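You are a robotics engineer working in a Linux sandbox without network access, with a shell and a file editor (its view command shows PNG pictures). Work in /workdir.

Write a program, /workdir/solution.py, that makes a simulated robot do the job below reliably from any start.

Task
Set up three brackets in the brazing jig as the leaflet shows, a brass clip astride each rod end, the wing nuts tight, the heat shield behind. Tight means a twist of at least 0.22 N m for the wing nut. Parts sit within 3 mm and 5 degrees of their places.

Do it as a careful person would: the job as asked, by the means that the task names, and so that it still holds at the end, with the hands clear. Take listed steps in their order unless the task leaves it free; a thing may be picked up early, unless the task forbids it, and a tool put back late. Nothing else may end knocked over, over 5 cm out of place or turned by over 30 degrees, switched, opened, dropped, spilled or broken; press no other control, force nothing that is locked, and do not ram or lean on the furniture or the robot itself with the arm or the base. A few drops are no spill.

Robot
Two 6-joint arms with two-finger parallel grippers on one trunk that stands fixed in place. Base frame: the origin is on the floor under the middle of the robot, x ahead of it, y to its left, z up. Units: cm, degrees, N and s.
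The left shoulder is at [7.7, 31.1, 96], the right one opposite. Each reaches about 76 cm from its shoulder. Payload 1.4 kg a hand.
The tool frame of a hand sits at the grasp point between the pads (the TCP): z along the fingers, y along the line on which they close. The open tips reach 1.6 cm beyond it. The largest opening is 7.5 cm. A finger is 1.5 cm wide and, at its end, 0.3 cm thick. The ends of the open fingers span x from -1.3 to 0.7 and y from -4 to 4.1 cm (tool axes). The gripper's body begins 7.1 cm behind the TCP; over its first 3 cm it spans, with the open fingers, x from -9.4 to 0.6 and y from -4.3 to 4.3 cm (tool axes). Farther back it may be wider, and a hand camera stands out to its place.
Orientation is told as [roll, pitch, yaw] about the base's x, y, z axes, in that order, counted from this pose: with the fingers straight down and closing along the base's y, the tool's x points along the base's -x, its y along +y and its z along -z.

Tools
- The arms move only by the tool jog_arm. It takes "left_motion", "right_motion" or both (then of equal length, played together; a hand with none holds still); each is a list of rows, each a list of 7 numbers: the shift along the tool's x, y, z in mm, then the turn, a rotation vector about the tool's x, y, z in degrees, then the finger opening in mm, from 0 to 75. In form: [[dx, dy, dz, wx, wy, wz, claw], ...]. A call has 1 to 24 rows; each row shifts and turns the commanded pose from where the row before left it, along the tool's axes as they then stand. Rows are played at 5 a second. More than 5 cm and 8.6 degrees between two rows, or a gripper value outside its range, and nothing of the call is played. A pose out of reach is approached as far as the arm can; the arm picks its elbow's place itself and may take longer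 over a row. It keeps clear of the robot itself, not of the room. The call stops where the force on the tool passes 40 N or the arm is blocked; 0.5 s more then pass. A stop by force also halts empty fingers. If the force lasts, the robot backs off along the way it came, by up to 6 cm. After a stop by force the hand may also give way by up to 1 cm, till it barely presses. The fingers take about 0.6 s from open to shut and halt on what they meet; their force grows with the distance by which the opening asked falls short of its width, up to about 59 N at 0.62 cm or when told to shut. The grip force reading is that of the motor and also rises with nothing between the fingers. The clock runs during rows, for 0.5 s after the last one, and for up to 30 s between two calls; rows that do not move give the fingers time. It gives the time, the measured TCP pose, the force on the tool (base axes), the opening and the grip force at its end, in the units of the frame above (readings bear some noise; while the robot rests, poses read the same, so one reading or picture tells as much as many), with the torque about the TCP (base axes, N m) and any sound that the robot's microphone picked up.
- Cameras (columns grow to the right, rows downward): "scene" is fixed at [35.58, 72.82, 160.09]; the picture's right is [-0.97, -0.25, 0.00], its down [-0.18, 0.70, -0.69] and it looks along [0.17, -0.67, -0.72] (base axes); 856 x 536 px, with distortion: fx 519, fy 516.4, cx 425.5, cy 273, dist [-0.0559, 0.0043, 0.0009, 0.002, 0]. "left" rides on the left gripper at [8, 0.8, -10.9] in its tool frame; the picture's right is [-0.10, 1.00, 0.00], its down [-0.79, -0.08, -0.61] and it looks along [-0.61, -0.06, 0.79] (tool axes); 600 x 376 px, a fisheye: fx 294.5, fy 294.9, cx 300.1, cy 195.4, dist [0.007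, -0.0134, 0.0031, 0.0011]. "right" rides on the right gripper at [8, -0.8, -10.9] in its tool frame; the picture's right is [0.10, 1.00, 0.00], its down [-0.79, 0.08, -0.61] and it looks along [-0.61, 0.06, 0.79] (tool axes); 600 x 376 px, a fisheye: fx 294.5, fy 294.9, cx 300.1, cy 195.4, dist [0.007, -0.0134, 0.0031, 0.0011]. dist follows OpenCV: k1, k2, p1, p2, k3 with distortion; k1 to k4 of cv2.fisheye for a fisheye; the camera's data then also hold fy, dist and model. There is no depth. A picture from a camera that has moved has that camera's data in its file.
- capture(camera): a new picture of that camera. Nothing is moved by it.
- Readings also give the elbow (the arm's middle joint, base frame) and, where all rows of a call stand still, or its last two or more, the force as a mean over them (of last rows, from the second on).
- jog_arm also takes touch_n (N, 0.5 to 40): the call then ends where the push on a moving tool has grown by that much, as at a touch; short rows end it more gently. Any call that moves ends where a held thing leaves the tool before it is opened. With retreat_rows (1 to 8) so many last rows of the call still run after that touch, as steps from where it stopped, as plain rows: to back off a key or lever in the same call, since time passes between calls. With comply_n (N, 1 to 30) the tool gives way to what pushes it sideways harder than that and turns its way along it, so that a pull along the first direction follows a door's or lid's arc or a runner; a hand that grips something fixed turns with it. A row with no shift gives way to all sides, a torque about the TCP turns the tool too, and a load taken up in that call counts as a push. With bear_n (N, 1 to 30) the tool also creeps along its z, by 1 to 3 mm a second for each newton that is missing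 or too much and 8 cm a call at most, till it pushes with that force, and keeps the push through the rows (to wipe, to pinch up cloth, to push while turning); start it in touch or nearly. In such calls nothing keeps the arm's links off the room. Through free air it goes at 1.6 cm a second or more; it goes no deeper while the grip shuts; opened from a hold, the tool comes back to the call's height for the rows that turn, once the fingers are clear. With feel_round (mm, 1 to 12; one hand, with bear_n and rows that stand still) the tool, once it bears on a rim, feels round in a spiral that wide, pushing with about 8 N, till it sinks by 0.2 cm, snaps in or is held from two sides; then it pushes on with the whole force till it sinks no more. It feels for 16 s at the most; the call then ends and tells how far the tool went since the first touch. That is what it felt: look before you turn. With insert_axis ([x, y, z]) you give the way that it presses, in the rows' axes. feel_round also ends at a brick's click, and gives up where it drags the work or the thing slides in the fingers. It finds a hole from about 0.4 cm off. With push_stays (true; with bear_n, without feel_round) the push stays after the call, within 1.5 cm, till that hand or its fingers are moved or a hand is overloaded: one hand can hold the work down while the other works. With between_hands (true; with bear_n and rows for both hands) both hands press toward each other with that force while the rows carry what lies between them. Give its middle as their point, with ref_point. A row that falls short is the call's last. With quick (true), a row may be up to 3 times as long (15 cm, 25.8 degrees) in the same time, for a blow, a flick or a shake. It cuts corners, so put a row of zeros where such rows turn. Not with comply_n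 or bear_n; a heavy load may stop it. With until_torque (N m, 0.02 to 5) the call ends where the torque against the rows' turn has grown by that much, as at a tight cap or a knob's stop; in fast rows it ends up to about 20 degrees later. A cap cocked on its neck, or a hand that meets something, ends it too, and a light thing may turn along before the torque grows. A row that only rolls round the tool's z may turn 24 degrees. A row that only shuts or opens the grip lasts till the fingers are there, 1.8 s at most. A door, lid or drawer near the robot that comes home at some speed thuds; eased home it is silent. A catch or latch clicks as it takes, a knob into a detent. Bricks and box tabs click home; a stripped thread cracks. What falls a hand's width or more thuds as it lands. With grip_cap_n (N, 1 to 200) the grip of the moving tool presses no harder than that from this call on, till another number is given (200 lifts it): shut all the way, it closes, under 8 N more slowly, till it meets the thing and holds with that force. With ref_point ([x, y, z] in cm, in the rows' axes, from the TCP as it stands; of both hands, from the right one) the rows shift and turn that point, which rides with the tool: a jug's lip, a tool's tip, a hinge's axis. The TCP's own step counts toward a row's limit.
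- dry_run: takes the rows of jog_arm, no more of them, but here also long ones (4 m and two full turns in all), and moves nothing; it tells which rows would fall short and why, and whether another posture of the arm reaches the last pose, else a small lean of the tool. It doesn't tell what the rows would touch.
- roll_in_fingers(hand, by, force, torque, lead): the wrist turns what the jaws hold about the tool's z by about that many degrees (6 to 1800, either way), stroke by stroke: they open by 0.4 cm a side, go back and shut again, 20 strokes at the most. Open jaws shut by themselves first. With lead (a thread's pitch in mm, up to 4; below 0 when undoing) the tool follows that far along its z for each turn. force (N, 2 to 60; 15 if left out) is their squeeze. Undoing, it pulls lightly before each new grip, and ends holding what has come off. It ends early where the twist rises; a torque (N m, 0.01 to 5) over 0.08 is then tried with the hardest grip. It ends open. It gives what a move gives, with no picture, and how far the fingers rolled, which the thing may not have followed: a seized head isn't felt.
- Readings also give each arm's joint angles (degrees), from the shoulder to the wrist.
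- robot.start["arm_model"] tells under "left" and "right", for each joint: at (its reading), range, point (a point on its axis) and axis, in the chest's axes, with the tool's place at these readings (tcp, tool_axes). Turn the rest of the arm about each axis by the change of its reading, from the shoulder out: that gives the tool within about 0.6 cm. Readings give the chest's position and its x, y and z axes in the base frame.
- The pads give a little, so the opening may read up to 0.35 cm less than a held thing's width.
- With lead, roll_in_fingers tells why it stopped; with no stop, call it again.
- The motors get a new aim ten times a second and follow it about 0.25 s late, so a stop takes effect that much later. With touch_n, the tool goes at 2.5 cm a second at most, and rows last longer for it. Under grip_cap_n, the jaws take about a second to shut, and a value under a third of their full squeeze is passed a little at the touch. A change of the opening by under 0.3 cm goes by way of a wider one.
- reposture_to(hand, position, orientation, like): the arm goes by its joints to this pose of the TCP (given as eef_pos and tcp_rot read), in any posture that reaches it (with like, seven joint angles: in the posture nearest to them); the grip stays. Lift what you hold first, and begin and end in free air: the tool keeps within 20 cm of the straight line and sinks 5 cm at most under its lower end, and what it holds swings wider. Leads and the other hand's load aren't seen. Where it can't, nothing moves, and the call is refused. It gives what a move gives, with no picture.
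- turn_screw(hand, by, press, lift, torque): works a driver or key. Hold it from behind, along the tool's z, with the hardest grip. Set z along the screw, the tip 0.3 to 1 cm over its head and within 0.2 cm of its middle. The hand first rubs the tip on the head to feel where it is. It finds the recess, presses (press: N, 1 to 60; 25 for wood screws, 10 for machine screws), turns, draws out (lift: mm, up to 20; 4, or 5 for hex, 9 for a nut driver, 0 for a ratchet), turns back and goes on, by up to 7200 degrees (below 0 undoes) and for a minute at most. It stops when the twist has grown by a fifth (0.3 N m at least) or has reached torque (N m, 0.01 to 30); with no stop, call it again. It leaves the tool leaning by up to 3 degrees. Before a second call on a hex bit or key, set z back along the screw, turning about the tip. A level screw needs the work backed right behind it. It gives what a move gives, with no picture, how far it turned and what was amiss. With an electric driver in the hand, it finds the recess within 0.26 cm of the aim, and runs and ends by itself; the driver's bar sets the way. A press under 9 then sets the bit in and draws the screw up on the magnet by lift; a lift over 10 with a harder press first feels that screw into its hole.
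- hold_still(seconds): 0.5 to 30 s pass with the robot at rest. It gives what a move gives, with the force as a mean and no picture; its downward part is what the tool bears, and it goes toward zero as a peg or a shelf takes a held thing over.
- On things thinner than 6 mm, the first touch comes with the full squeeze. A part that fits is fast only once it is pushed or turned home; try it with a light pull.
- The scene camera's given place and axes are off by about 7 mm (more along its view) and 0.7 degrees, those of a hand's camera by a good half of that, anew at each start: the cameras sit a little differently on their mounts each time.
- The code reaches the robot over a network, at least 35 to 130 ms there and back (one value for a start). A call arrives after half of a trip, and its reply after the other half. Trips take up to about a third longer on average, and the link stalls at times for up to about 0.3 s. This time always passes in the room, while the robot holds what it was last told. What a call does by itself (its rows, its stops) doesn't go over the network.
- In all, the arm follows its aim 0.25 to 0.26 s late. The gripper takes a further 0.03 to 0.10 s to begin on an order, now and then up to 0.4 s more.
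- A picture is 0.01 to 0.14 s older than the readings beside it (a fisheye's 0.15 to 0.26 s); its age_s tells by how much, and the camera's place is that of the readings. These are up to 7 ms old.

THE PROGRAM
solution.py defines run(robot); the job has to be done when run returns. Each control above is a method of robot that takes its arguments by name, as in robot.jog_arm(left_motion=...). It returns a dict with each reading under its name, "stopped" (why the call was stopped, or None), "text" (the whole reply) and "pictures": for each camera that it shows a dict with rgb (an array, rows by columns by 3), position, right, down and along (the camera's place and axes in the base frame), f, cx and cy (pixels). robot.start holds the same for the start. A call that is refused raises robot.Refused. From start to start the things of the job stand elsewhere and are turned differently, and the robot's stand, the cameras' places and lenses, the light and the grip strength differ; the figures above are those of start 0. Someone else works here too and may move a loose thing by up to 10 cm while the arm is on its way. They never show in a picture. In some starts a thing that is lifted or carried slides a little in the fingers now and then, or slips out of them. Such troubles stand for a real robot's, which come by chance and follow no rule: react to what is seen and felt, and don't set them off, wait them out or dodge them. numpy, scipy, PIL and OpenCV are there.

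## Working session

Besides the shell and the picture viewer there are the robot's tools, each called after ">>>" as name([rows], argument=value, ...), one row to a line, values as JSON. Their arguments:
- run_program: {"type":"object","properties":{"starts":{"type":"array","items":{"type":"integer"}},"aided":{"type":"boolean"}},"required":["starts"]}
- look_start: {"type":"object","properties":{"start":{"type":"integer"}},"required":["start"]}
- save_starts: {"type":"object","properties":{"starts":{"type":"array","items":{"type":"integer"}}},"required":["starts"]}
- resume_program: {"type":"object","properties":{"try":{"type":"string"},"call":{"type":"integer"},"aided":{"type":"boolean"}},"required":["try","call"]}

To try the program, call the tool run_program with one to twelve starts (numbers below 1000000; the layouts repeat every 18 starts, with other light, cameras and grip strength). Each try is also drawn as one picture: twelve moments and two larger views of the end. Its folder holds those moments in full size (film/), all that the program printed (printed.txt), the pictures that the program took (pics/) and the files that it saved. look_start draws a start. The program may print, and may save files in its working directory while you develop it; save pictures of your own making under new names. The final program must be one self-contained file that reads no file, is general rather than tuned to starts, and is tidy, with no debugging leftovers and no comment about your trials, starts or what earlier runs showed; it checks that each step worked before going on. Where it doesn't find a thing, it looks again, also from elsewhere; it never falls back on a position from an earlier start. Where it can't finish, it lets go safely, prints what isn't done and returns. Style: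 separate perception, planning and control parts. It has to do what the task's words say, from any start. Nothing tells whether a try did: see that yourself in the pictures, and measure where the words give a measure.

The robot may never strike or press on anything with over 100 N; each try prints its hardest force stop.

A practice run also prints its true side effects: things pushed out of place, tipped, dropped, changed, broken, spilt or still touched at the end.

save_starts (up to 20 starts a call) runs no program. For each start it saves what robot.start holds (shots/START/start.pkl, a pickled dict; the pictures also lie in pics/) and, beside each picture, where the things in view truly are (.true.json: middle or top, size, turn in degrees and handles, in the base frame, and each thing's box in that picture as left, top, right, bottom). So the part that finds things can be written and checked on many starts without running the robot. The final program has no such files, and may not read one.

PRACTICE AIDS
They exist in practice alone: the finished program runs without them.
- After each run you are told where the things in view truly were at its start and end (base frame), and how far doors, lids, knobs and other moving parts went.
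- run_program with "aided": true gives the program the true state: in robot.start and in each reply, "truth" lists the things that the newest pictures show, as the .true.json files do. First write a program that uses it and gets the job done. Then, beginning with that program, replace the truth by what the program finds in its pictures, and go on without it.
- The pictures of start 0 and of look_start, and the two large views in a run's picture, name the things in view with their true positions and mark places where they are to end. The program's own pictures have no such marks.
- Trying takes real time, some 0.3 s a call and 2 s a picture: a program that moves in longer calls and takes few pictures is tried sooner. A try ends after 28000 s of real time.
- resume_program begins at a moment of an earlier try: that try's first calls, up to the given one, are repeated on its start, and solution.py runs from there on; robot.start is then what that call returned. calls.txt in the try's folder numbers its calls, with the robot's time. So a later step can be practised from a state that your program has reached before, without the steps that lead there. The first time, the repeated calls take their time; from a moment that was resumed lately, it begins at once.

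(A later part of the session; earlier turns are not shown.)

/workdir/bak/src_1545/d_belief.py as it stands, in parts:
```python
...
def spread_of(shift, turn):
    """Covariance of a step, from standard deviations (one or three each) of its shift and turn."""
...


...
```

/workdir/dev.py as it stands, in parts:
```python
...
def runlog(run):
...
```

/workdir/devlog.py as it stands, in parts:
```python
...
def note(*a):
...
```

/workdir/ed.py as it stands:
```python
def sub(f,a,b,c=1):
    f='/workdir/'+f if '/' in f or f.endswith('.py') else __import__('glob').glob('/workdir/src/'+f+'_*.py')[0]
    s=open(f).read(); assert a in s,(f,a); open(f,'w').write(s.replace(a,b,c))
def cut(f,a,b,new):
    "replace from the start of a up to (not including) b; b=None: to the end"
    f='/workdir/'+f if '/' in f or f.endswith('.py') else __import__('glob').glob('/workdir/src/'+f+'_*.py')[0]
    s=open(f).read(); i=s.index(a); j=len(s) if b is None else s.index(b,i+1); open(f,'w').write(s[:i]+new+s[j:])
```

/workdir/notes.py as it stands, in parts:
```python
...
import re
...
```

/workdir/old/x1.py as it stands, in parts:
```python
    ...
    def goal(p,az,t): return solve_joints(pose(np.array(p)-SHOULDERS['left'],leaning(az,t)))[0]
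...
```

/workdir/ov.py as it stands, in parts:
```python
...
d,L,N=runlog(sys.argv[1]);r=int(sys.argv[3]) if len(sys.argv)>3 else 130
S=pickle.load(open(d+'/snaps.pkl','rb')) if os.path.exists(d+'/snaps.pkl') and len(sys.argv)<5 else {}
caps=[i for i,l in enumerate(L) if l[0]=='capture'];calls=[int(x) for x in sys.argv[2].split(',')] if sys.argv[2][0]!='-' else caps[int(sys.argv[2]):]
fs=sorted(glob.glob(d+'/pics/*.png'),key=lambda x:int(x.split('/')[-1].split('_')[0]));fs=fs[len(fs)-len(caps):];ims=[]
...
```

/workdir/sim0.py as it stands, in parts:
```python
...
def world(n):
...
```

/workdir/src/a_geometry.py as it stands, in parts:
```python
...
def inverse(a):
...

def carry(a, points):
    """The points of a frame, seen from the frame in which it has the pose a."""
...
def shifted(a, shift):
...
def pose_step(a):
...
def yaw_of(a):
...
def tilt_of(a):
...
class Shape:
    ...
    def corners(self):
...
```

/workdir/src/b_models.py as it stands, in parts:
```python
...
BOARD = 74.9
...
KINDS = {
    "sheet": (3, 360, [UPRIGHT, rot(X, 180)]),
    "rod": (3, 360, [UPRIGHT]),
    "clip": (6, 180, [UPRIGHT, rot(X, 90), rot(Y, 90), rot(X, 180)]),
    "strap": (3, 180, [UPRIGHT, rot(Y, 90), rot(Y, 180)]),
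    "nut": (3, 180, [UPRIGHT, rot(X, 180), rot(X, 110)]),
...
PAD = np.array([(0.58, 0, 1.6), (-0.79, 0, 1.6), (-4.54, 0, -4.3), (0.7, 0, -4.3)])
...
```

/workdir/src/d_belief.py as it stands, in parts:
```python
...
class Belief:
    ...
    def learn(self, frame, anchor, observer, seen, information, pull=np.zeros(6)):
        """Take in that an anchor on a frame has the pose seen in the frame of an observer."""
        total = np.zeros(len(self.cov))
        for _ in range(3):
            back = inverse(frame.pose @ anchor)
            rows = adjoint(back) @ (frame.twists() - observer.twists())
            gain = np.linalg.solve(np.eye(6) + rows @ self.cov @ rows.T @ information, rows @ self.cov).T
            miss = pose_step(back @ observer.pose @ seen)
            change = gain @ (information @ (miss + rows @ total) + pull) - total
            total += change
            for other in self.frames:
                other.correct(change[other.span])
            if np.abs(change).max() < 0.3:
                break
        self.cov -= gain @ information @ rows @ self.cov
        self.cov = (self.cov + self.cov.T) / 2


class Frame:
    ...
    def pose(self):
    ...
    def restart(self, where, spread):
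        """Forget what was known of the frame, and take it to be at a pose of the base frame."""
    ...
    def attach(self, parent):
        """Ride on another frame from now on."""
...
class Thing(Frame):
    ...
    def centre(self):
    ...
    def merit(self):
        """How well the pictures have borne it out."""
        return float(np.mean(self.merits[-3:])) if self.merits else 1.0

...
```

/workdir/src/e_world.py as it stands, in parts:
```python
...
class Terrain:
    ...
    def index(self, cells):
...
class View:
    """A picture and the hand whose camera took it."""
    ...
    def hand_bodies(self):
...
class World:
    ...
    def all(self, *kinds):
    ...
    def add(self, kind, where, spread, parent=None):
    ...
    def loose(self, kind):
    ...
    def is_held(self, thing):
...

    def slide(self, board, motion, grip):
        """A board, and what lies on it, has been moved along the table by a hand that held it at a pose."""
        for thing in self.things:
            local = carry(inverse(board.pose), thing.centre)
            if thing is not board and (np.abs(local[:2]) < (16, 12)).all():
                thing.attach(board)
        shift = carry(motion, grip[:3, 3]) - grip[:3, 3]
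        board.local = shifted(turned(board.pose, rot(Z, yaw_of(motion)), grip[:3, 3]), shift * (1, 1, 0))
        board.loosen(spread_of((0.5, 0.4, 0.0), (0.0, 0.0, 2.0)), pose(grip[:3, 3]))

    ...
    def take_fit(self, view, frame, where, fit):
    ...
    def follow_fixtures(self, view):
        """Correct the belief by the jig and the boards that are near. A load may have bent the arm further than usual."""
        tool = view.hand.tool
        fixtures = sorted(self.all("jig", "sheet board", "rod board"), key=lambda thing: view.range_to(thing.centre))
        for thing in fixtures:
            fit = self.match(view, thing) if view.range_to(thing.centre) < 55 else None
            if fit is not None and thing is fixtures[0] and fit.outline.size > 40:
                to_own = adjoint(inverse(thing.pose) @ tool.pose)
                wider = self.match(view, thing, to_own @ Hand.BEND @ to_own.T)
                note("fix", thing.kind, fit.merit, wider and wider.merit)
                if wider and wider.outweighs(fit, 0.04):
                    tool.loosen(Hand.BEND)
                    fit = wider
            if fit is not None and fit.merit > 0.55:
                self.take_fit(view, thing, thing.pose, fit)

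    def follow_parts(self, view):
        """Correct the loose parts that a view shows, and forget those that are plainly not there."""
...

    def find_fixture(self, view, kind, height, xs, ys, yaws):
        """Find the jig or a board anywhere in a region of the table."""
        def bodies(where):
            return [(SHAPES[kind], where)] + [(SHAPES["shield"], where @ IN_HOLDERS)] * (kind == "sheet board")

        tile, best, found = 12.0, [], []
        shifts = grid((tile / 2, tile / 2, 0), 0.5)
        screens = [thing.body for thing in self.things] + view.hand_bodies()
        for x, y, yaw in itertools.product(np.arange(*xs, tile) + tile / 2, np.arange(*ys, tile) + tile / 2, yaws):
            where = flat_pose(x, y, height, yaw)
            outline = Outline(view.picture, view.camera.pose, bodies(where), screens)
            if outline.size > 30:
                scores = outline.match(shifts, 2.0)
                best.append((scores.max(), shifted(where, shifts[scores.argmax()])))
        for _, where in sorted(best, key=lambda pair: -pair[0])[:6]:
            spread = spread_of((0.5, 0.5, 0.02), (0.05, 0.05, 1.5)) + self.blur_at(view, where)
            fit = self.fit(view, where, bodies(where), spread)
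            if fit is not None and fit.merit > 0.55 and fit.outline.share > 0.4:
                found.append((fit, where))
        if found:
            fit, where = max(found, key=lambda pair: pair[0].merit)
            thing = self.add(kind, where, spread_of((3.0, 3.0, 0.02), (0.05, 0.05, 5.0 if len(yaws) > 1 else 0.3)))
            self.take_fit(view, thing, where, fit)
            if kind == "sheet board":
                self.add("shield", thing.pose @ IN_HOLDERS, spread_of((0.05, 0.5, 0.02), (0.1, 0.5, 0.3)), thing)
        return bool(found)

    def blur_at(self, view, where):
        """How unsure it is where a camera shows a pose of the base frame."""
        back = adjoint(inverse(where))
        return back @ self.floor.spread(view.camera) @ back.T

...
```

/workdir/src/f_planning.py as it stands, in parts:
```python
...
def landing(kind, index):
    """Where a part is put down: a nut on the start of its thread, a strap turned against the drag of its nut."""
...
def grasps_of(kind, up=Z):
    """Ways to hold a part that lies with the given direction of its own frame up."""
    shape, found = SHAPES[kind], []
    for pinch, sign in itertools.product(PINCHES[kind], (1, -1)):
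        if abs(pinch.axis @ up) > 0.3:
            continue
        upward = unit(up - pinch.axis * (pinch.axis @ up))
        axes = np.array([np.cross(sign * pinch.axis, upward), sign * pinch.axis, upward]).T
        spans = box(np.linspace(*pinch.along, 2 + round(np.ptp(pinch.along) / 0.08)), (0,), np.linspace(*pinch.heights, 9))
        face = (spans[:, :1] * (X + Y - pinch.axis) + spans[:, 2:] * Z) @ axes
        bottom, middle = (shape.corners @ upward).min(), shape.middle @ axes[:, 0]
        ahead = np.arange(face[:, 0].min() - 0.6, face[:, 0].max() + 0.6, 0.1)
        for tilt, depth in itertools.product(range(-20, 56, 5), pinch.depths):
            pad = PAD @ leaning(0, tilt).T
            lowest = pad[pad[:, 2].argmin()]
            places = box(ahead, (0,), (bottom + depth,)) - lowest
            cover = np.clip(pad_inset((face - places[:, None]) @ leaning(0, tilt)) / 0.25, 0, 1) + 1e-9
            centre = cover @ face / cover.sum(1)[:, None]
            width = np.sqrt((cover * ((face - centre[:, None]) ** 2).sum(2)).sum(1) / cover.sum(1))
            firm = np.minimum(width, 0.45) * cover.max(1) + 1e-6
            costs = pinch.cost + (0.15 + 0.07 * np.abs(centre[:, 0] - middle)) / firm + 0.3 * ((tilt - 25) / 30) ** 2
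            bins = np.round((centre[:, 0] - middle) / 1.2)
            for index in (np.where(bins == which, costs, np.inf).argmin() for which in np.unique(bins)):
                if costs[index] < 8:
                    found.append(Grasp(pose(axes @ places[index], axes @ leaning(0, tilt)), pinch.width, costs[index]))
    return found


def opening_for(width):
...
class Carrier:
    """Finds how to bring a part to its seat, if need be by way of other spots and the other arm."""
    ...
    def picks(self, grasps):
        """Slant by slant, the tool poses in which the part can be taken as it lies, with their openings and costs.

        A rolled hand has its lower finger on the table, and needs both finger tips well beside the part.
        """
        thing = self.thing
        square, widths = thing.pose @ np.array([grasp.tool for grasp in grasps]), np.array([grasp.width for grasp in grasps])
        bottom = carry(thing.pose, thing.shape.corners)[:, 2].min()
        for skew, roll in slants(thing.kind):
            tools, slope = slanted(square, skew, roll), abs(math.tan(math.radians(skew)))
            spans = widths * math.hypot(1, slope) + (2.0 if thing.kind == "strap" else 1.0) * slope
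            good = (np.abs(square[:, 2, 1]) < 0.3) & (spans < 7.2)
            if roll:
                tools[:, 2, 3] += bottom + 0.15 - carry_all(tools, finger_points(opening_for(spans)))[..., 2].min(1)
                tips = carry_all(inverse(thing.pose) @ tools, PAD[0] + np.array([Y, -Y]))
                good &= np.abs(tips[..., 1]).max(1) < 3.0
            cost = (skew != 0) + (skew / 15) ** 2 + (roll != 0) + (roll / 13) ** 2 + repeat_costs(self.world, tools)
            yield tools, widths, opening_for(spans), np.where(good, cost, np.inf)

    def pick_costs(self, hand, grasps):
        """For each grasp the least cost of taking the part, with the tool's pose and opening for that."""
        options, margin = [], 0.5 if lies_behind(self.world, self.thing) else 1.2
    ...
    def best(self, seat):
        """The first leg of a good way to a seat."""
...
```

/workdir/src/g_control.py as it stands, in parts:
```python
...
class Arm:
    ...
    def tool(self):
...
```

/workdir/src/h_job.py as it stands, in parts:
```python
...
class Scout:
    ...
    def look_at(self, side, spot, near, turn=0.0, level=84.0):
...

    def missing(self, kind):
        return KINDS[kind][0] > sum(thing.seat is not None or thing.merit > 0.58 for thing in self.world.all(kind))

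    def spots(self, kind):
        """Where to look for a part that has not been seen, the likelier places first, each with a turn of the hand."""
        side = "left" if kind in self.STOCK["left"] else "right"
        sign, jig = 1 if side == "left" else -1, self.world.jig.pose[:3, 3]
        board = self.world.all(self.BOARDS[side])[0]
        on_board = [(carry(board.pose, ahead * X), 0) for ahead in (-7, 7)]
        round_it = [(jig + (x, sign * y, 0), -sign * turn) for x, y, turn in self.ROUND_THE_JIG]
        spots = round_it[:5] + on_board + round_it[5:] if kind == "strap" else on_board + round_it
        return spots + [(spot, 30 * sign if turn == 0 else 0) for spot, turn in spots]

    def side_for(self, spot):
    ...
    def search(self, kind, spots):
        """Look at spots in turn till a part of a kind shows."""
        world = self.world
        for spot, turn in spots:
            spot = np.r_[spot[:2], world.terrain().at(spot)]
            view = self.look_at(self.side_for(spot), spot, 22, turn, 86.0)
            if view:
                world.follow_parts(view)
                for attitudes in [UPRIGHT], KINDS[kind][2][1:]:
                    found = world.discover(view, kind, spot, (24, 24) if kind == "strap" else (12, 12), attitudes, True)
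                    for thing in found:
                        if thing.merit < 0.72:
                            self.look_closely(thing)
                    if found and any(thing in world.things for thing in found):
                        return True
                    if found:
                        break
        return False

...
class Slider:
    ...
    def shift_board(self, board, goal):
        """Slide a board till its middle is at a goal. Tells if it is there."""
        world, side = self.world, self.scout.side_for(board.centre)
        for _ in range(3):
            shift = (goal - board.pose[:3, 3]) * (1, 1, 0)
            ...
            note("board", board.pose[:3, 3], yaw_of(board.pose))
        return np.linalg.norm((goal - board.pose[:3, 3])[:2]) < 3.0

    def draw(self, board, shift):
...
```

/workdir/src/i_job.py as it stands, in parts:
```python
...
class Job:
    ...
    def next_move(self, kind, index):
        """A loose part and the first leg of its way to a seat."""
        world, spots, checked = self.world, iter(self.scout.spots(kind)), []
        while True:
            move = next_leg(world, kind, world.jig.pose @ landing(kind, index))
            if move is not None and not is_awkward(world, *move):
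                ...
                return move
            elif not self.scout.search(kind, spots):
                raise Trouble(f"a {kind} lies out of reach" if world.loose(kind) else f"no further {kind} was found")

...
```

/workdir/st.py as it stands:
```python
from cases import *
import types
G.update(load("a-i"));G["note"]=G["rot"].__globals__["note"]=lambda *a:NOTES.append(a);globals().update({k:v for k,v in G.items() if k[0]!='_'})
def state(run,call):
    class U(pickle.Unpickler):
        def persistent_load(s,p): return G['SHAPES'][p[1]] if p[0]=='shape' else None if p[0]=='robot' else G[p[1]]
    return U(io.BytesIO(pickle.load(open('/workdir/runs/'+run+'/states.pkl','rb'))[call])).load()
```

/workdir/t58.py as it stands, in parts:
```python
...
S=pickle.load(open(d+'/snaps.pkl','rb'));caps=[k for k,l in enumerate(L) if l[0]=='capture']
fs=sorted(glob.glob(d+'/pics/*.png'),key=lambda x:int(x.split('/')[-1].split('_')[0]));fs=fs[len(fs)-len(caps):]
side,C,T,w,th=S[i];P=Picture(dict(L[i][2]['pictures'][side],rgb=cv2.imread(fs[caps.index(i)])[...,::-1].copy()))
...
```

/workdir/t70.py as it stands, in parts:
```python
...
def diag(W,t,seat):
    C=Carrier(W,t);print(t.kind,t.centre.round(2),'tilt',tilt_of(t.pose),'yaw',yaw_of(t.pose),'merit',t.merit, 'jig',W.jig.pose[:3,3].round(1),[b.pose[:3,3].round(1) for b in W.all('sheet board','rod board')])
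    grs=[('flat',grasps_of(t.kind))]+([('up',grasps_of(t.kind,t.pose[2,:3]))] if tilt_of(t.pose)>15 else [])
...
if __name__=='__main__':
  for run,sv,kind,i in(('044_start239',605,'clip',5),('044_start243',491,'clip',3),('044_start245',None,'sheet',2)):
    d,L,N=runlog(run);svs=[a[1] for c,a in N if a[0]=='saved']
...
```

View /workdir/v/a.png

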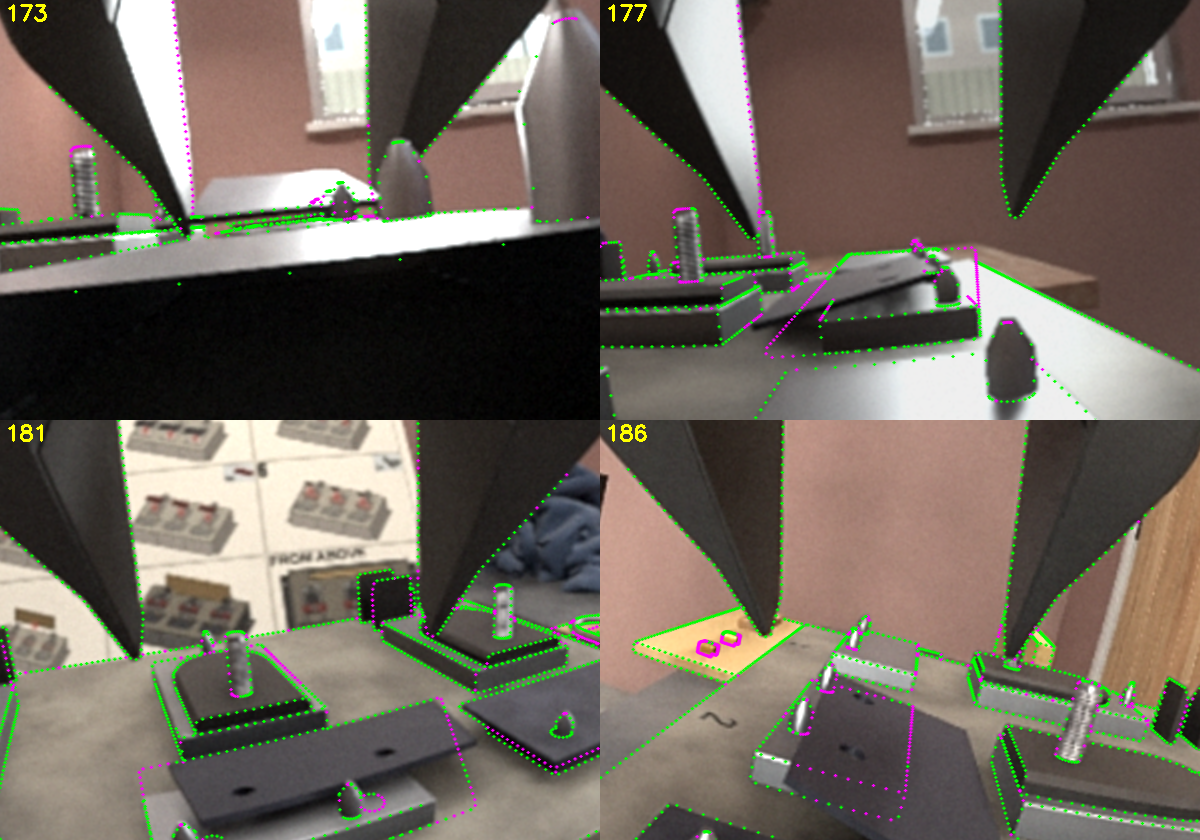

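```bash
cd /workdir; cat > e1.py <<'EOF'
from ed import *
cut('e','    def slide(self, board, motion, grip):','        shift = carry(motion, grip','''    def load_of(self, board):
        """What lies on a board; it rides on it from now on."""
        load = [thing for thing in self.things if thing is not board and not self.is_held(thing)
                and (np.abs(carry(inverse(board.pose), thing.centre)[:2]) < (16, 12)).all()]
        for thing in load:
            thing.attach(board)
        return load

    def slide(self, board, motion, grip):
        """A board, and what lies on it, has been moved along the table by a hand that held it at a pose."""
        self.load_of(board)
''')
sub('e','''            if fit is not None and fit.merit > 0.55:
                self.take_fit(view, thing, thing.pose, fit)

    def follow_parts''','''            if fit is not None and fit.outline.size > 40:
                thing.merits.append(fit.merit)
            if fit is not None and fit.merit > 0.55:
                self.take_fit(view, thing, thing.pose, fit)

    def follow_parts''')
sub('e','''    def find_fixture(self, view, kind, height, xs, ys, yaws):
        """Find the jig or a board anywhere in a region of the table."""''','''    def seek_fixture(self, view, kind, height, xs, ys, yaws, without=()):
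        """The best fit of the jig or a board anywhere in a region of the table, with its pose; or None."""''')
sub('e','screens = [thing.body for thing in self.things] + view.hand_bodies()\n        for x, y, yaw','screens = [thing.body for thing in self.things if thing not in without] + view.hand_bodies()\n        for x, y, yaw')
sub('e','fit = self.fit(view, where, bodies(where), spread)\n','fit = self.fit(view, where, bodies(where), spread, without)\n')
sub('e','''        if found:
            fit, where = max(found, key=lambda pair: pair[0].merit)
            thing = self.add(kind''','''        return max(found, key=lambda pair: pair[0].merit, default=None)

    def find_fixture(self, view, kind, height, xs, ys, yaws):
        """Add the jig or a board if a view shows it in a region of the table. Tells if it does."""
        found = self.seek_fixture(view, kind, height, xs, ys, yaws)
        if found:
            fit, where = found
            thing = self.add(kind''')
sub('e','''    def blur_at(self''','''    def find_again(self, view, board):
        """Find a board that has been moved with its load. Tells if it was seen."""
        (x, y), yaws = board.pose[:2, 3], yaw_of(board.pose) + np.arange(-20, 21, 4)
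        found = self.seek_fixture(view, board.kind, BOARD, (x - 12, x + 12), (y - 12, y + 12), yaws,
                                  [board, *self.load_of(board)])
        if found:
            fit, where = found
            note("found again", board.kind, fit.merit, pose_step(inverse(board.pose) @ where @ fit.motion))
            board.restart(where, spread_of((3.0, 3.0, 0.02), (0.05, 0.05, 5.0)))
            self.take_fit(view, board, where, fit)
            board.merits.append(fit.merit)
        return bool(found)

    def blur_at(self''')
sub('h','''    def missing(self, kind):''','''    def check_board(self, board):
        """Look for a board if the last view did not show it where it was thought to be."""
        for turn, near in ((0, 32), (20, 40)):
            if board.merits and board.merits[-1] < 0.4:
                view = self.look_at(self.side_for(board.centre), board.centre, near, turn, 93.0)
                if view and board.merits[-1] < 0.4:
                    self.world.find_again(view, board)

    def missing(self, kind):''')
sub('h','''        for _ in range(3):
            shift = (goal - board.pose''','''        for _ in range(3):
            self.scout.check_board(board)
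            shift = (goal - board.pose''')
sub('h','[:2]) < 3.0\n','[:2]) < 4.0\n')
sub('i','''        world, spots, checked = self.world, iter(self.scout.spots(kind)), []
        while True:
''','''        world, checked = self.world, []
        self.scout.check_board(self.scout.board_of(kind))
        spots = iter(self.scout.spots(kind))
        while True:
''')
sub('i','''            elif not self.scout.search(kind, spots):''','''            elif len(checked) > KINDS[kind][0] + 1 or not self.scout.search(kind, itertools.islice(spots, 7)):''')
sub('h','''        side = "left" if kind in self.STOCK["left"] else "right"
        sign, jig = 1 if side == "left" else -1, self.world.jig.pose[:3, 3]
        board = self.world.all(self.BOARDS[side])[0]
''','''        sign, jig, board = 1 if kind in self.STOCK["left"] else -1, self.world.jig.pose[:3, 3], self.board_of(kind)
''')
sub('h','''    def check_board(self''','''    def board_of(self, kind):
        return self.world.all(self.BOARDS["left" if kind in self.STOCK["left"] else "right"])[0]

    def check_board(self''')
# shallow grips on a part that lies on its side
sub('f','''            bins = np.round((centre[:, 0] - middle) / 1.2)
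''','''            # Grips that stay short of the underside count apart: with these, a toppled part can be stood up.
            short = ((places[:, None] + pad) @ axes[2]).min(1) > shape.corners[:, 2].min() + 0.1
            bins = np.round((centre[:, 0] - middle) / 1.2) + 0.5 * (short & (up[2] < 0.5))
''')
sub('f','''            yield tools, widths, opening_for(spans), np.where(good, cost, np.inf)
''','''            yield tools, widths, opening_for(spans), np.where(good, cost, np.inf)
            if thing.kind == "clip":
                yield pose(0.22 * Z) @ tools, widths, opening_for(spans), np.where(good, cost + 3.0, np.inf)
''')
sub('f','''        A rolled hand has its lower finger on the table, and needs both finger tips well beside the part.
''','''        A rolled hand has its lower finger on the table, and needs both finger tips well beside the part.
        A clip may also be taken higher up.
''')
EOF
python3 e1.py; cat > t72.py <<'EOF'
from st import *
from t70 import diag
for run,sv,kind,i in(('044_start239',605,'clip',5),('044_start243',491,'clip',3)):
    job=state(run,sv);W=job.world
    for t in W.loose(kind)[-1:]:
        diag(W,t,W.jig.pose@landing(kind,i))
        l=Carrier(W,t).best(W.jig.pose@landing(kind,i))
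        if l: print(l.side,180-tilt_of(l.tool),l.goal[:3,3],tilt_of(l.goal),l.grasp.cost,carry(l.grasp.tool,PAD))
run='044_start238';d,L,N=runlog(run);job=state(run,832);W=job.world
caps=[i for i,l in enumerate(L) if l[0]=='capture'];fs=sorted(glob.glob(d+'/pics/*.png'),key=lambda x:int(x.split('/')[-1].split('_')[0]));fs=fs[len(fs)-len(caps):]
i=max(k for k in caps if k<=832);cam=L[i][1]['camera'];p=dict(L[i][2]['pictures'][cam]);p['rgb']=cv2.imread(fs[caps.index(i)])[...,::-1].copy()
v=View(p,W.hands[cam]);b=W.all('rod board')[0];t0=time.time();print(W.find_again(v,b),b.pose[:3,3],yaw_of(b.pose),NOTES[-1:],time.time()-t0,[n.centre for n in W.all('nut')])
EOF
python3 t72.py; sed -n '/def merit/,+4p' src/d_belief.py; grep -n "PAD =" -A2 src/*.py
```

```text
clip [40.47 21.81 75.38] tilt 90.040234626596 yaw -13.775055607118485 merit 0.7792869424888867 jig [60.5 -5.6 81.2] [array([ 61.2, -37.8,  74.9]), array([52.5, 30.8, 74.9])]
  flat left 64 [inf inf inf]
      ok 2 finger -0.48240507313614955 32 room 41.7 body 2.3310780715546287
  flat right 64 [inf inf inf]
      ok 0 finger None 32 room 37.0 body -4.088737512552186
  up left 40 [0. 0. 0.]
      ok 36 finger 0.11865674189527908 40 room 45.7 body 8.514987999318137
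  up right 40 [0. 0. 0.]
      ok 10 finger 0.11858044794996658 40 room 40.8 body 5.924417297506977
  best ('right', np.float64(16.964422351809752)) 1.1946003437042236
right 50.000000031175375 [ 56.06 -45.65  74.88] 0.0 2.1237818640934565 [[ 0.   -0.38  1.02]
 [ 0.    0.67  0.14]
 [ 0.    7.34  2.24]
 [ 0.    3.32  5.61]]
clip [45.84 -3.27 82.67] tilt 4.689416509396831 yaw 0.6408625733738182 merit 0.7012807600524296 jig [50.6 -5.5 81.2] [array([ 49.5, -38.1,  74.9]), array([51.6, 28.4, 74.9])]
  flat left 64 [5. 5. 5.]
      ok 19 finger -0.14884796991218252 64 room 55.2 body 7.444313862439273
  flat right 64 [5. 5. 5.]
      ok 25 finger -0.14884796991218252 64 room 58.1 body 7.444313862439273
  best ('right', np.float64(13.466884092517292)) 1.0730042457580566
right 17.450166068441206 [45.58 -3.13 82.2 ] 0.04217244421888852 0.4668840925172919 [[-0.6   0.    0.12]
 [ 0.72  0.    0.47]
 [ 2.82  0.    7.14]
 [-2.24  0.    5.79]]
False [ 55.16 -43.08  74.88] -1.276441504381536 [] 1.0017623901367188 [array([ 42.66, -42.78,  75.93]), array([ 42.83, -35.27,  75.93]), array([ 42.48, -50.3 ,  75.93])]
    def merit(self):
        """How well the pictures have borne it out."""
        return float(np.mean(self.merits[-3:])) if self.merits else 1.0

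    @property
src/b_models.py:135:PAD = np.array([(0.58, 0, 1.6), (-0.79, 0, 1.6), (-4.54, 0, -4.3), (0.7, 0, -4.3)])
src/b_models.py-136-PALM = Shape().add(box((-9.4, 0.9), (-4.6, 4.6), (-16.0, -6.6)), edges=False)
src/b_models.py-137-
```

```bash
cd /workdir; python3 - <<'EOF'
from ed import *
sub('e','(x - 12, x + 12), (y - 12, y + 12), yaws,','(x - 18, x + 18), (y - 12, y + 12), yaws,')
EOF
cat > t73.py <<'EOF'
from st import *
run='044_start238';d,L,N=runlog(run)
caps=[i for i,l in enumerate(L) if l[0]=='capture'];fs=sorted(glob.glob(d+'/pics/*.png'),key=lambda x:int(x.split('/')[-1].split('_')[0]));fs=fs[len(fs)-len(caps):]
S=pickle.load(open(d+'/snaps.pkl','rb'))
for c in (832,835,838,841,844,847,850,853):
  job=state(run,832);W=job.world
  i=max(k for k in caps if k<=c);cam=L[i][1]['camera'];p=dict(L[i][2]['pictures'][cam]);p['rgb']=cv2.imread(fs[caps.index(i)])[...,::-1].copy()
  h=W.hands[cam];side,C,T,w,th=S[i];h.tool.local=inverse(h.tool.parent.pose)@T;h.opening=w
  v=View(p,h);b=W.all('rod board')[0];b.local=shifted(b.local,-10.5*X);t0=time.time();NOTES.clear();print(i,C[:3,3].round(),W.find_again(v,b),b.pose[:3,3].round(1),round(yaw_of(b.pose)),NOTES[-1:],round(time.time()-t0,1),[n.centre.round(1) for n in W.all('nut')])
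EOF
python3 t73.py; grep -i "board\|nut" runs/044_start238/printed.txt | tail -5; python3 ov.py 044_start238 739,763,838,841 188
```

```text
832 [ 42. -40. 100.] False [ 44.7 -43.1  74.9] -1 [] 1.2 [array([ 32.2, -42.8,  75.9]), array([ 32.3, -35.3,  75.9]), array([ 32. , -50.3,  75.9])]
835 [ 32. -40.  81.] True [ 42.4 -46.4  74.9] -13 [('found again', 'rod board', 0.8173057401166266, array([ -2.18,  -3.39,  -0.04,  -0.09,  -0.11, -11.31]))] 1.2 [array([ 30.2, -43.7,  75.9]), array([ 31.8, -36.3,  76. ]), array([ 28.5, -51. ,  75.9])]
838 [ 35. -47.  99.] True [ 42.3 -46.2  74.9] -13 [('found again', 'rod board', 0.8501739810798963, array([ -2.32,  -3.14,   0.05,   0.08,   0.23, -11.77]))] 1.0 [array([ 30.1, -43.3,  76. ]), array([ 31.8, -36. ,  76. ]), array([ 28.4, -50.6,  76. ])]
841 [ 33. -52. 102.] True [ 42.3 -46.2  74.9] -13 [('found again', 'rod board', 0.8676057064886928, array([ -2.3 ,  -3.15,   0.08,   0.05,   0.33, -11.78]))] 1.0 [array([ 30.2, -43.3,  76. ]), array([ 31.9, -36. ,  76. ]), array([ 28.5, -50.6,  76. ])]
844 [ 40. -40. 101.] True [ 42.2 -46.1  74.9] -13 [('found again', 'rod board', 0.8608195619678592, array([ -2.37,  -3.09,   0.01,   0.12,   0.11, -11.81]))] 1.1 [array([ 30.1, -43.3,  76. ]), array([ 31.8, -36. ,  76. ]), array([ 28.3, -50.6,  76. ])]
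847 [ 32. -56. 100.] True [ 42.4 -46.4  74.9] -13 [('found again', 'rod board', 0.8342397815773714, array([ -2.2 ,  -3.34,   0.07,   0.09,   0.22, -11.71]))] 1.1 [array([ 30.2, -43.5,  76. ]), array([ 31.9, -36.2,  76. ]), array([ 28.5, -50.8,  76. ])]
850 [ 41. -44.  99.] True [ 42.4 -46.1  74.9] -13 [('found again', 'rod board', 0.8151941044662346, array([ -2.18,  -3.12,  -0.02,   0.05,   0.02, -11.44]))] 1.1 [array([ 30.2, -43.4,  76. ]), array([ 31.9, -36. ,  76. ]), array([ 28.5, -50.7,  76. ])]
853 [ 40. -41. 100.] True [ 42.4 -46.1  74.9] -13 [('found again', 'rod board', 0.8186023819557232, array([ -2.22,  -3.08,   0.  ,   0.05,   0.14, -11.72]))] 1.1 [array([ 30.2, -43.3,  76. ]), array([ 31.9, -36. ,  76. ]), array([ 28.5, -50.6,  76. ])]
Not done: the left bracket, from its nut on: no further nut was found.
Not done: the middle bracket, from its nut on: no further nut was found.
Not done: the right bracket, from its nut on: no further nut was found.
```

View /workdir/v/a.png

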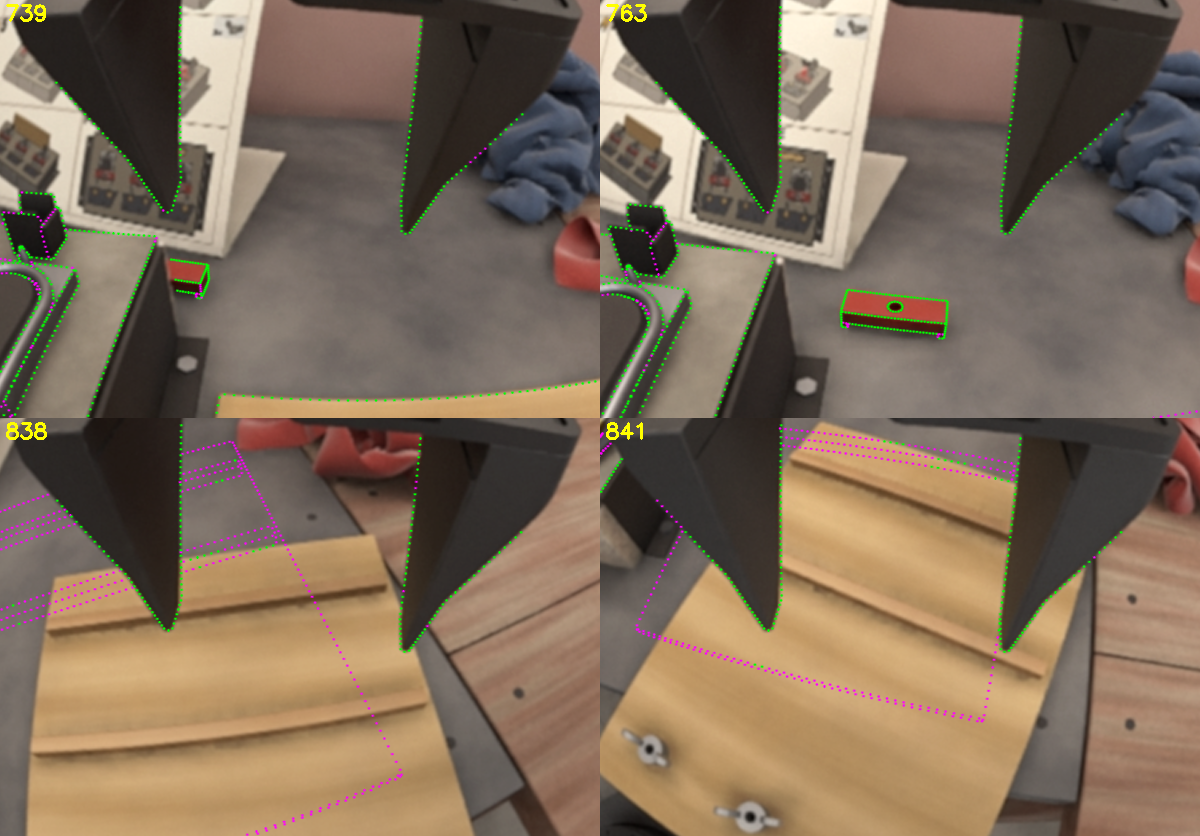

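```bash
cd /workdir; python3 strip.py; python3 notes.py 044_start234 '.' 150 182 | tr '|' '\n' | cut -c1-130; sed -n '/    def sink/,/    def drag/p' src/g_control.py; sed -n '/^def best_fit/,$p' src/c_vision.py; sed -n '/^class Fit/,/^def /p' src/c_vision.py | head -70; python3 ov.py 044_start234 154,160,166,173,232,296 110
```

```text
151 fix jig .70 .73 
 151 wider sheet .55 .85 [-.05 .17 -.64 9.28 1.42 -.54] 
 151 held sheet .85 [-.88 -.05 3.29 -92.22 -92.02 48.99] 
 154 fix jig .68 .74 
 154 wider sheet .79 .88 [-.01 .07 0 .04 -.09 -.43] 
 154 held sheet .88 [-.84 -.07 3.24 -91.79 -92.34 48.88] 
 154 miss [-.09 -.06 1.43] [.25 .65 -.06] 
 155 sink [-.03 -.06 1.44] .19 
 156 sink [.15 -.02 1.13] .78 
 157 sink [.00 .05 .77] .71 
 158 sink [.04 0 .61] 1.01 
 160 fix jig .70 .71 
 160 held sheet .81 [-.85 -.08 3.25 -91.54 -92.46 48.84] 
 160 down [.02 -.01 .66 .02 -.19 -.14] 
 163 fix jig .73 .75 
 163 held sheet .79 [-.85 -.08 3.24 -91.43 -92.45 48.90] 
 166 fix jig .72 .74 
 166 wider sheet .77 .86 [.00 .10 .05 -.25 .05 .13] 
 166 held sheet .86 [-.84 -.07 3.15 -91.77 -92.46 48.77] 
 166 miss [-.01 .06 2.18] [-.39 .21 .45] 
 167 sink [.06 .06 1.47] .09 
 168 sink [.10 -.01 .59] .13 
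 169 sink [.08 -.09 .22] .38 
 170 sink [.15 -.04 .22] .63 
 171 sink [.19 0 .19] .90 
 173 fix jig .77 .79 
 173 wider sheet .74 .89 [-.02 -.04 -.04 -.04 .24 -.21] 
 173 held sheet .89 [-.83 -.09 3.21 -91.66 -92.44 48.43] 
 173 down [.20 -.10 .24 -.80 -.25 .54] 
 177 fix jig .64 .72 
 177 choose sheet .37 .56 .21 
 177 sits sheet [-.02 -.14 .07 -8.50 3.16 -8.72] 
 181 fix jig .74 .78 
 181 choose sheet .19 .62 .40 
 181 sits sheet [.11 -.66 .04 -2.05 -8.86 -1.80] 
 181 raised a sheet does not sit right 
 181 trouble a sheet does not sit right 
 181 leg sheet 1 right 11.15 [54.71 -6.31 82.11] 48.69 4.82 
 
    def sink(self, miss, entry, tolerance, press=0.8):
        """Go down in steps till miss(), the way that is left to a goal, has no depth; tell how far the aim has run ahead.

        It goes on below the height entry over the goal only when it is in line to within a tolerance.
        Where it is held up it presses by the joints, since a lower aim alone would also push outward.
        """
        pressed, blocked = 0.0, False
        for step in range(16):
            way = miss()
            height, aside = -way[2], np.linalg.norm(way[:2])
            room = height - entry
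            if height < 0.06 or pressed > press + (0.0 if blocked else 0.8):
                break
            if blocked:
                drop = 0.3
            elif room < -0.25:
                drop = min(height + 0.03, 0.7)
            elif aside < tolerance + 0.015 * step and room < 0.6:
                drop = min(height, max(room, 0) + 0.45)
            else:
                drop = np.clip(room - 0.25, 0.0, 0.8)
            if blocked:
                played = self.play([self.aim + self.bearing(self.readings, -0.5)] * 2)
            else:
                played = self.creep(np.r_[0.6 * way[:2], -drop])
            if not played:
                break
            sunk = height + miss()[2]
            pressed += drop - sunk
            blocked = drop > 0.25 and sunk < 0.45 * drop and height - sunk < entry + 0.3
            note("sink", -miss(), pressed)
        return pressed

    def drag(self, shift, press=0.0):
def best_fit(picture, camera, bodies, screens, spread, guesses=3, possible=None):
    """The best Fit, of a possible motion, from the expected pose and some guesses; None if too little is in view."""
    outline = Outline(picture, camera, bodies, screens)
    if outline.size < 6:
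        return None
    to_middle = adjoint(pose(-outline.middle))
    steps = [np.zeros(6)] + outline.guesses(to_middle @ spread @ to_middle.T, guesses)
    fits = [Fit(picture, camera, bodies, screens, spread, outline.motion(step)) for step in steps]
    fits = [fit for fit in fits if fit.evidence and (possible is None or possible(fit.motion))]
    return max(fits, key=lambda fit: fit.evidence, default=None)
class Fit:
    """Where a picture shows some bodies that were expected, within a covariance, at their given poses.

    motion takes them from there to where they are seen. information and pull tell, for steps
    about the anchor, how firmly the picture holds them there and which way it still draws them.
    merit is about the share of the outline that is borne out; evidence also grows with its length.
    """

    EDGE_NOISE = 0.6
    MODEL_NOISE = 0.02
    SIZE_NOISE = 0.03
    BRASS_SIZE_NOISE = 0.15

    def __init__(self, picture, camera, bodies, screens, spread, motion):
        back = inverse(motion)
        self.outline = outline = Outline(picture, back @ camera, bodies, [(s, back @ w) for s, w in screens])
        self.merit = self.evidence = 0.0
        if outline.size < 4:
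            return
        self.anchor = pose(outline.middle)
        to_anchor = adjoint(inverse(self.anchor))
        spread = to_anchor @ spread @ to_anchor.T
        expected, step = pose_step(inverse(self.anchor) @ back @ self.anchor), np.zeros(6)
        for span in (4.0, 3.0, 3.0, 2.0, 2.0):
            offsets, clear = outline.measure(span)
            weights = outline.weights * clear / (1 + (offsets / (0.3 * span)) ** 2) ** 2 / self.EDGE_NOISE ** 2
            held = outline.rows.T @ (outline.rows * weights[:, None])
            pull = outline.rows.T @ (weights * offsets) + held @ step
            strain = np.linalg.solve(np.eye(6) + held @ spread, pull - held @ expected)
            step = expected + spread @ strain
            outline.place(step)
        extent = math.sqrt(((outline.points - outline.middle) ** 2).sum(1).mean())
        # How large a body looks tells little of how far away it is.
        size_noise = self.BRASS_SIZE_NOISE if bodies[0][0].brass else self.SIZE_NOISE
        depth = np.r_[outline.middle - (back @ camera)[:3, 3], 0, 0, 0] * size_noise / extent
        floor = spread_of(self.MODEL_NOISE, math.degrees(self.MODEL_NOISE / extent)) + np.outer(depth, depth)
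        soften = np.linalg.inv(np.eye(6) + held @ floor)
        self.motion = motion @ outline.motion(step)
        self.information, self.pull = soften @ held, soften @ (pull - held @ step)
        self.merit = float(outline.support() @ outline.weights / outline.size - 0.004 * strain @ spread @ strain)
        self.evidence = outline.size * max(self.merit - 0.25, 1e-3)

    def outweighs(self, other, margin):
        """Whether this fit is better than another, and not merely by hiding the edges that do not match."""
        return self.merit > other.merit and self.evidence > other.evidence + margin * other.outline.size


def best_fit(picture, camera, bodies, screens, spread, guesses=3, possible=None):
```

View /workdir/v/a.png

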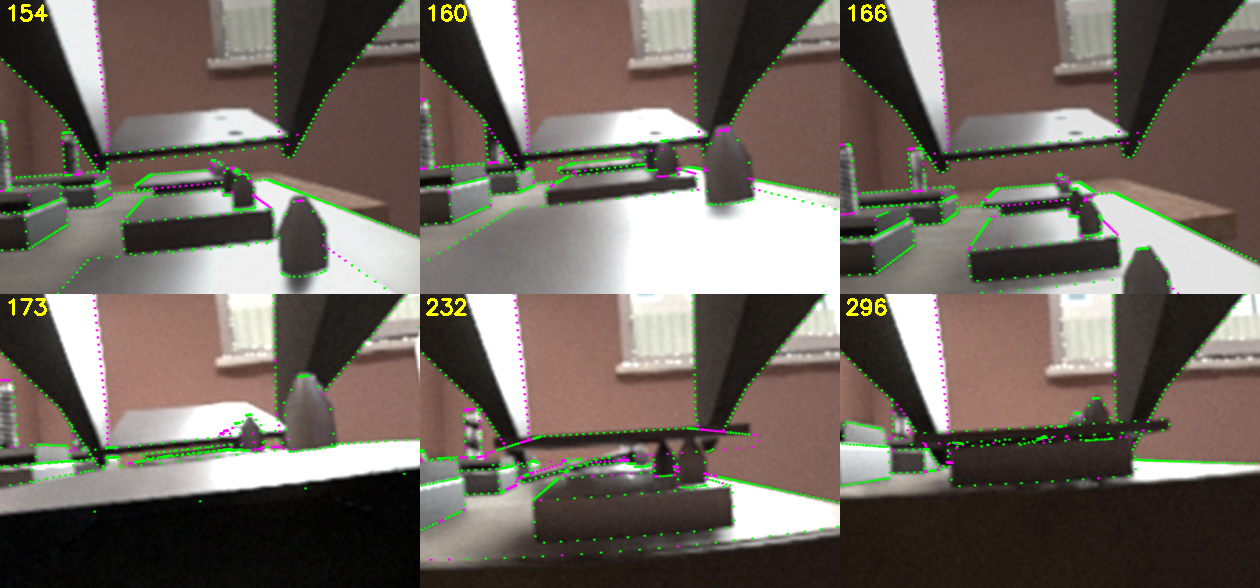

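```bash
cd /workdir; sed -n '/^class Outline/,/^class Fit/p' src/c_vision.py; python3 ov.py 044_start234 51,55,67,148 80; for r in runs/04[34]_start*; do python3 notes.py $(basename $r) '^(leg sheet|wider sheet|sits sheet|trouble a sheet)' | tr '|' '\n' | awk -v r=$(basename $r) '/leg sheet/{t=$(NF-1)} /wider sheet/{ if (t>40) {x=$0; gsub(/[\[\]]/," ",x); n=split(x,a," "); if (a[n-2]>4||a[n-2]<-4||a[n-1]>4||a[n-1]<-4) print r, t, $0}}' ; done | head -40
```

```text
class Outline:
    """The edge points of some bodies that a picture should show.

    bodies and screens list (shape, pose) in a frame of the caller's choice, and camera is the
    camera's pose in that frame. Screens only hide things; share tells how much of the outline is
    in view. A step is a shift of the bodies and a turn about the middle of the points.
    """

    MODEL_ERROR = 0.03

    def __init__(self, picture, camera, bodies, screens=()):
        self.picture, self.view = picture.brass if bodies[0][0].brass else picture, inverse(camera)
        eye = camera[:3, 3]
        columns = []
        for shape, where in bodies:
            points, tangents, one, two, sharp, shade, length = shape.samples
            own_eye = carry(inverse(where), eye)
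            to_eye = unit(own_eye - points)
            faces = np.c_[(one * to_eye).sum(1), (two * to_eye).sum(1)]
            rim = (faces > 0).sum(1) == 1
            seen = rim | (sharp & (faces.min(1) > 0.08))
            outward = unit(np.cross(tangents, to_eye))
            outward *= np.sign((outward * (one + two)).sum(1))[:, None]
            if shape.brass:
                seen[seen] = ~shape.hides(own_eye, (points + 0.09 * outward - 3 * to_eye)[seen], 0.0)
            turn = where[:3, :3].T
            columns.append((carry(where, points[seen]), tangents[seen] @ turn, outward[seen] @ turn,
                            (shade * rim)[seen], length[seen]))
        columns = [np.concatenate(column) for column in zip(*columns)]
        ahead = carry(self.view, columns[0])
        keep = np.flatnonzero(picture.covers(picture.pixels(ahead)) & (ahead[:, 2] > 1))
        shares = [len(keep) / len(ahead)]
        for group, slack in ((bodies, 0.03), (screens, -0.05)):
            before = max(len(keep), 1)
            for shape, where in group:
                back = inverse(where)
                keep = keep[~shape.hides(carry(back, eye), carry(back, columns[0][keep]), slack)]
            shares.append(len(keep) / before)
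        self.share = shares[0] * shares[2]
        self.points, self.tangents, self.outward, self.shade, self.lengths = (column[keep] for column in columns)
        self.middle = self.points.mean(0) if len(keep) else np.zeros(3)
        self.place(np.zeros(6))

    def motion(self, step):
        """A step as a change of pose."""
        return pose(self.middle) @ step_pose(step) @ pose(-self.middle)

    def place(self, step):
        """Find the points' pixels and normals after a step, and how a further step moves them."""
        view = self.view @ self.motion(step)
        ahead = carry(view, self.points)
        self.pixels = self.picture.pixels(ahead)
        slopes = (self.picture.pixels(ahead[:, None] + 0.01 * view[:3, :3].T) - self.pixels[:, None]) / 0.01
        along, out = (np.einsum("nk,nkp->np", vectors, slopes) for vectors in (self.tangents, self.outward))
        self.normals = unit(along)[:, ::-1] * (1, -1)
        self.normals *= np.where((self.normals * out).sum(1) < 0, -1, 1)[:, None]
        self.strokes = self.pixels[:, None] + (along * self.lengths[:, None])[:, None] * [[-0.5], [0.5]]
        self.weights = np.minimum(np.linalg.norm(along, axis=1) * self.lengths / 4.0, 1.0)
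        self.size = self.weights.sum()
        self.slack = np.hypot(1.0, self.MODEL_ERROR * self.picture.focal[0] / np.linalg.norm(ahead, axis=1))
        pull = np.einsum("nkp,np->nk", slopes, self.normals / self.slack[:, None])
        self.rows = np.c_[pull, np.radians(np.cross(self.points - self.middle, pull))]

    def measure(self, span):
        """How far along its normal each point finds an edge (in units of its slack), and how clear that is (0 to 1)."""
        picture = self.picture
        steps = np.arange(-math.ceil(span) - 1, math.ceil(span) + 1.1, 0.5)
        spots = self.pixels[:, None] + steps[:, None] * (self.normals * self.slack[:, None])[:, None]
        gx, gy = (picture.sample(s, spots) for s in picture.slopes)
        nx, ny = self.normals[:, 0, None, None], self.normals[:, 1, None, None]
        across, along = gx * nx + gy * ny, gy * nx - gx * ny
        strength = np.linalg.norm(across, axis=2)
        light = picture.sample(picture.smooth, spots).mean(2) + 40.0
        clear = np.maximum(strength - np.linalg.norm(along, axis=2), 0) / light
        clear[across.sum(2) * self.shade[:, None] > 0] = 0
        clear = clear / (clear + 0.05)
        peak = (strength[:, 1:-1] >= strength[:, :-2]) & (strength[:, 1:-1] > strength[:, 2:])
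        merit = peak * clear[:, 1:-1] * np.exp(-0.5 * (steps[1:-1] / (0.6 * span)) ** 2)
        rows, best = np.arange(len(spots)), merit.argmax(1) + 1
        before, at, after = (strength[rows, best + k] for k in (-1, 0, 1))
        offsets = steps[best] + 0.25 * np.clip((before - after) / np.minimum(before - 2 * at + after, -1e-6), -1, 1)
        return offsets, clear[rows, best] * (merit.max(1) > 0)

    def support(self):
        """For each point, how well the picture bears it out (0 to 1)."""
        offsets, clear = self.measure(2.5)
        return np.minimum(clear / 0.5, 1) * np.exp(-0.5 * offsets ** 2)

    def match(self, steps, blur, most=100):
        """How well the picture's edges match after each of many steps, or of many plain shifts."""
        picture, turn = self.picture, self.view[:3, :3]
        chosen = np.searchsorted(np.cumsum(self.weights) / self.size, (np.arange(most) + 0.5) / most)
        angles = np.arctan2(self.normals[chosen, 1], self.normals[chosen, 0])
        layers = np.round(angles / math.pi * picture.DIRECTIONS).astype(int) % picture.DIRECTIONS
        arms = (self.points[chosen] - self.middle).astype(np.float32)
        maps, scores = picture.ridges(blur), []
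        for part in np.array_split(steps, 1 + len(steps) // 1000):
            turns = turn @ Rotation.from_rotvec(part[:, 3:], degrees=True).as_matrix() if part.shape[1] > 3 else turn[None]
            points = arms @ turns.transpose(0, 2, 1).astype(np.float32)
            points = points + carry(self.view, self.middle + part[:, :3]).astype(np.float32)[:, None]
            spots = np.clip(np.rint(picture.pixels(points)), 0, picture.size - 1).astype(int)
            scores.append(maps[layers, spots[..., 1], spots[..., 0]].mean(1))
        return np.concatenate(scores)

    def guesses(self, spread, count):
        """Some distinct steps that match well, given the covariance of the step."""
        moves = np.sqrt(self.weights / self.size)[:, None] * self.rows
        metric = moves.T @ moves
        doubt = math.sqrt(np.trace(metric @ spread))
        if doubt < 1.0 or not count:
            return []
        blurs = (4.0, 4.0, 2.0, 2.0, 1.0) if doubt > 6 and self.size > 40 else (2.0, 2.0, 1.0, 1.0)
        random = np.random.default_rng(0)
        normal = random.normal(size=(int(np.clip(60 * doubt ** 2, 300, 5000)), 6))
        steps = 1.3 * normal @ np.linalg.cholesky(spread + 1e-9 * np.eye(6)).T
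        scores = self.match(steps, blurs[0], 60) - 0.001 * (normal ** 2).sum(1)
        # What is still in doubt once the outline is placed to within a few pixels.
        rest = spread - spread @ np.linalg.solve(metric @ spread + (2 * blurs[0]) ** 2 * np.eye(6), metric @ spread)
        found = []
        for _ in range(count if doubt > 3 else 1):
            step, cloud = steps[scores.argmax()], (rest + rest.T) / 2
            scores[np.einsum("ni,ij,nj->n", steps - step, metric, steps - step) < (2 * blurs[0]) ** 2] = -np.inf
            for blur in blurs:
                tries = np.r_[[step], random.multivariate_normal(step, cloud, 200)]
                best = tries[np.argsort(-self.match(tries, blur, 80))[:16]]
                step, cloud = best.mean(0), 0.8 * np.cov(best.T) + 0.2 * cloud
            found.append(step)
        return found


class Fit:
043_start216 49.80  54 wider sheet .47 .83 [-.07 .18 -.51 7.36 2.92 .09] 
043_start216 50.35  101 wider sheet .40 .64 [.06 .14 -.39 7.92 -1.75 .47] 
043_start216 45.97  132 wider sheet .71 .89 [.05 .28 -.43 7.16 -.59 .28] 
043_start216 49.92  165 wider sheet .54 .62 [-.09 -.05 .34 -4.96 -.29 -.44] 
043_start216 49.95  473 wider sheet .29 .83 [.45 .78 -.56 1.22 4.12 .95] 
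043_start223 45.04  58 wider sheet .44 .93 [.04 .12 -.92 10.66 -.12 .27] 
043_start223 45.04  144 wider sheet .51 .83 [.11 -.85 1.04 -9.77 -.14 1.39] 
043_start223 48.76  177 wider sheet .28 .81 [-.01 .10 -.62 8.61 .62 -.06] 
043_start231 50.21  131 wider sheet .53 .94 [-.04 .15 -.52 8.19 1.19 -.03] 
044_start234 49.90  55 wider sheet .51 .84 [.01 .21 -.61 8.61 .57 .11] 
044_start234 50.35  151 wider sheet .55 .85 [-.05 .17 -.64 9.28 1.42 -.54] 
044_start239 50.19  133 wider sheet .55 .87 [.01 .24 -.37 8.76 .18 .29] 
```

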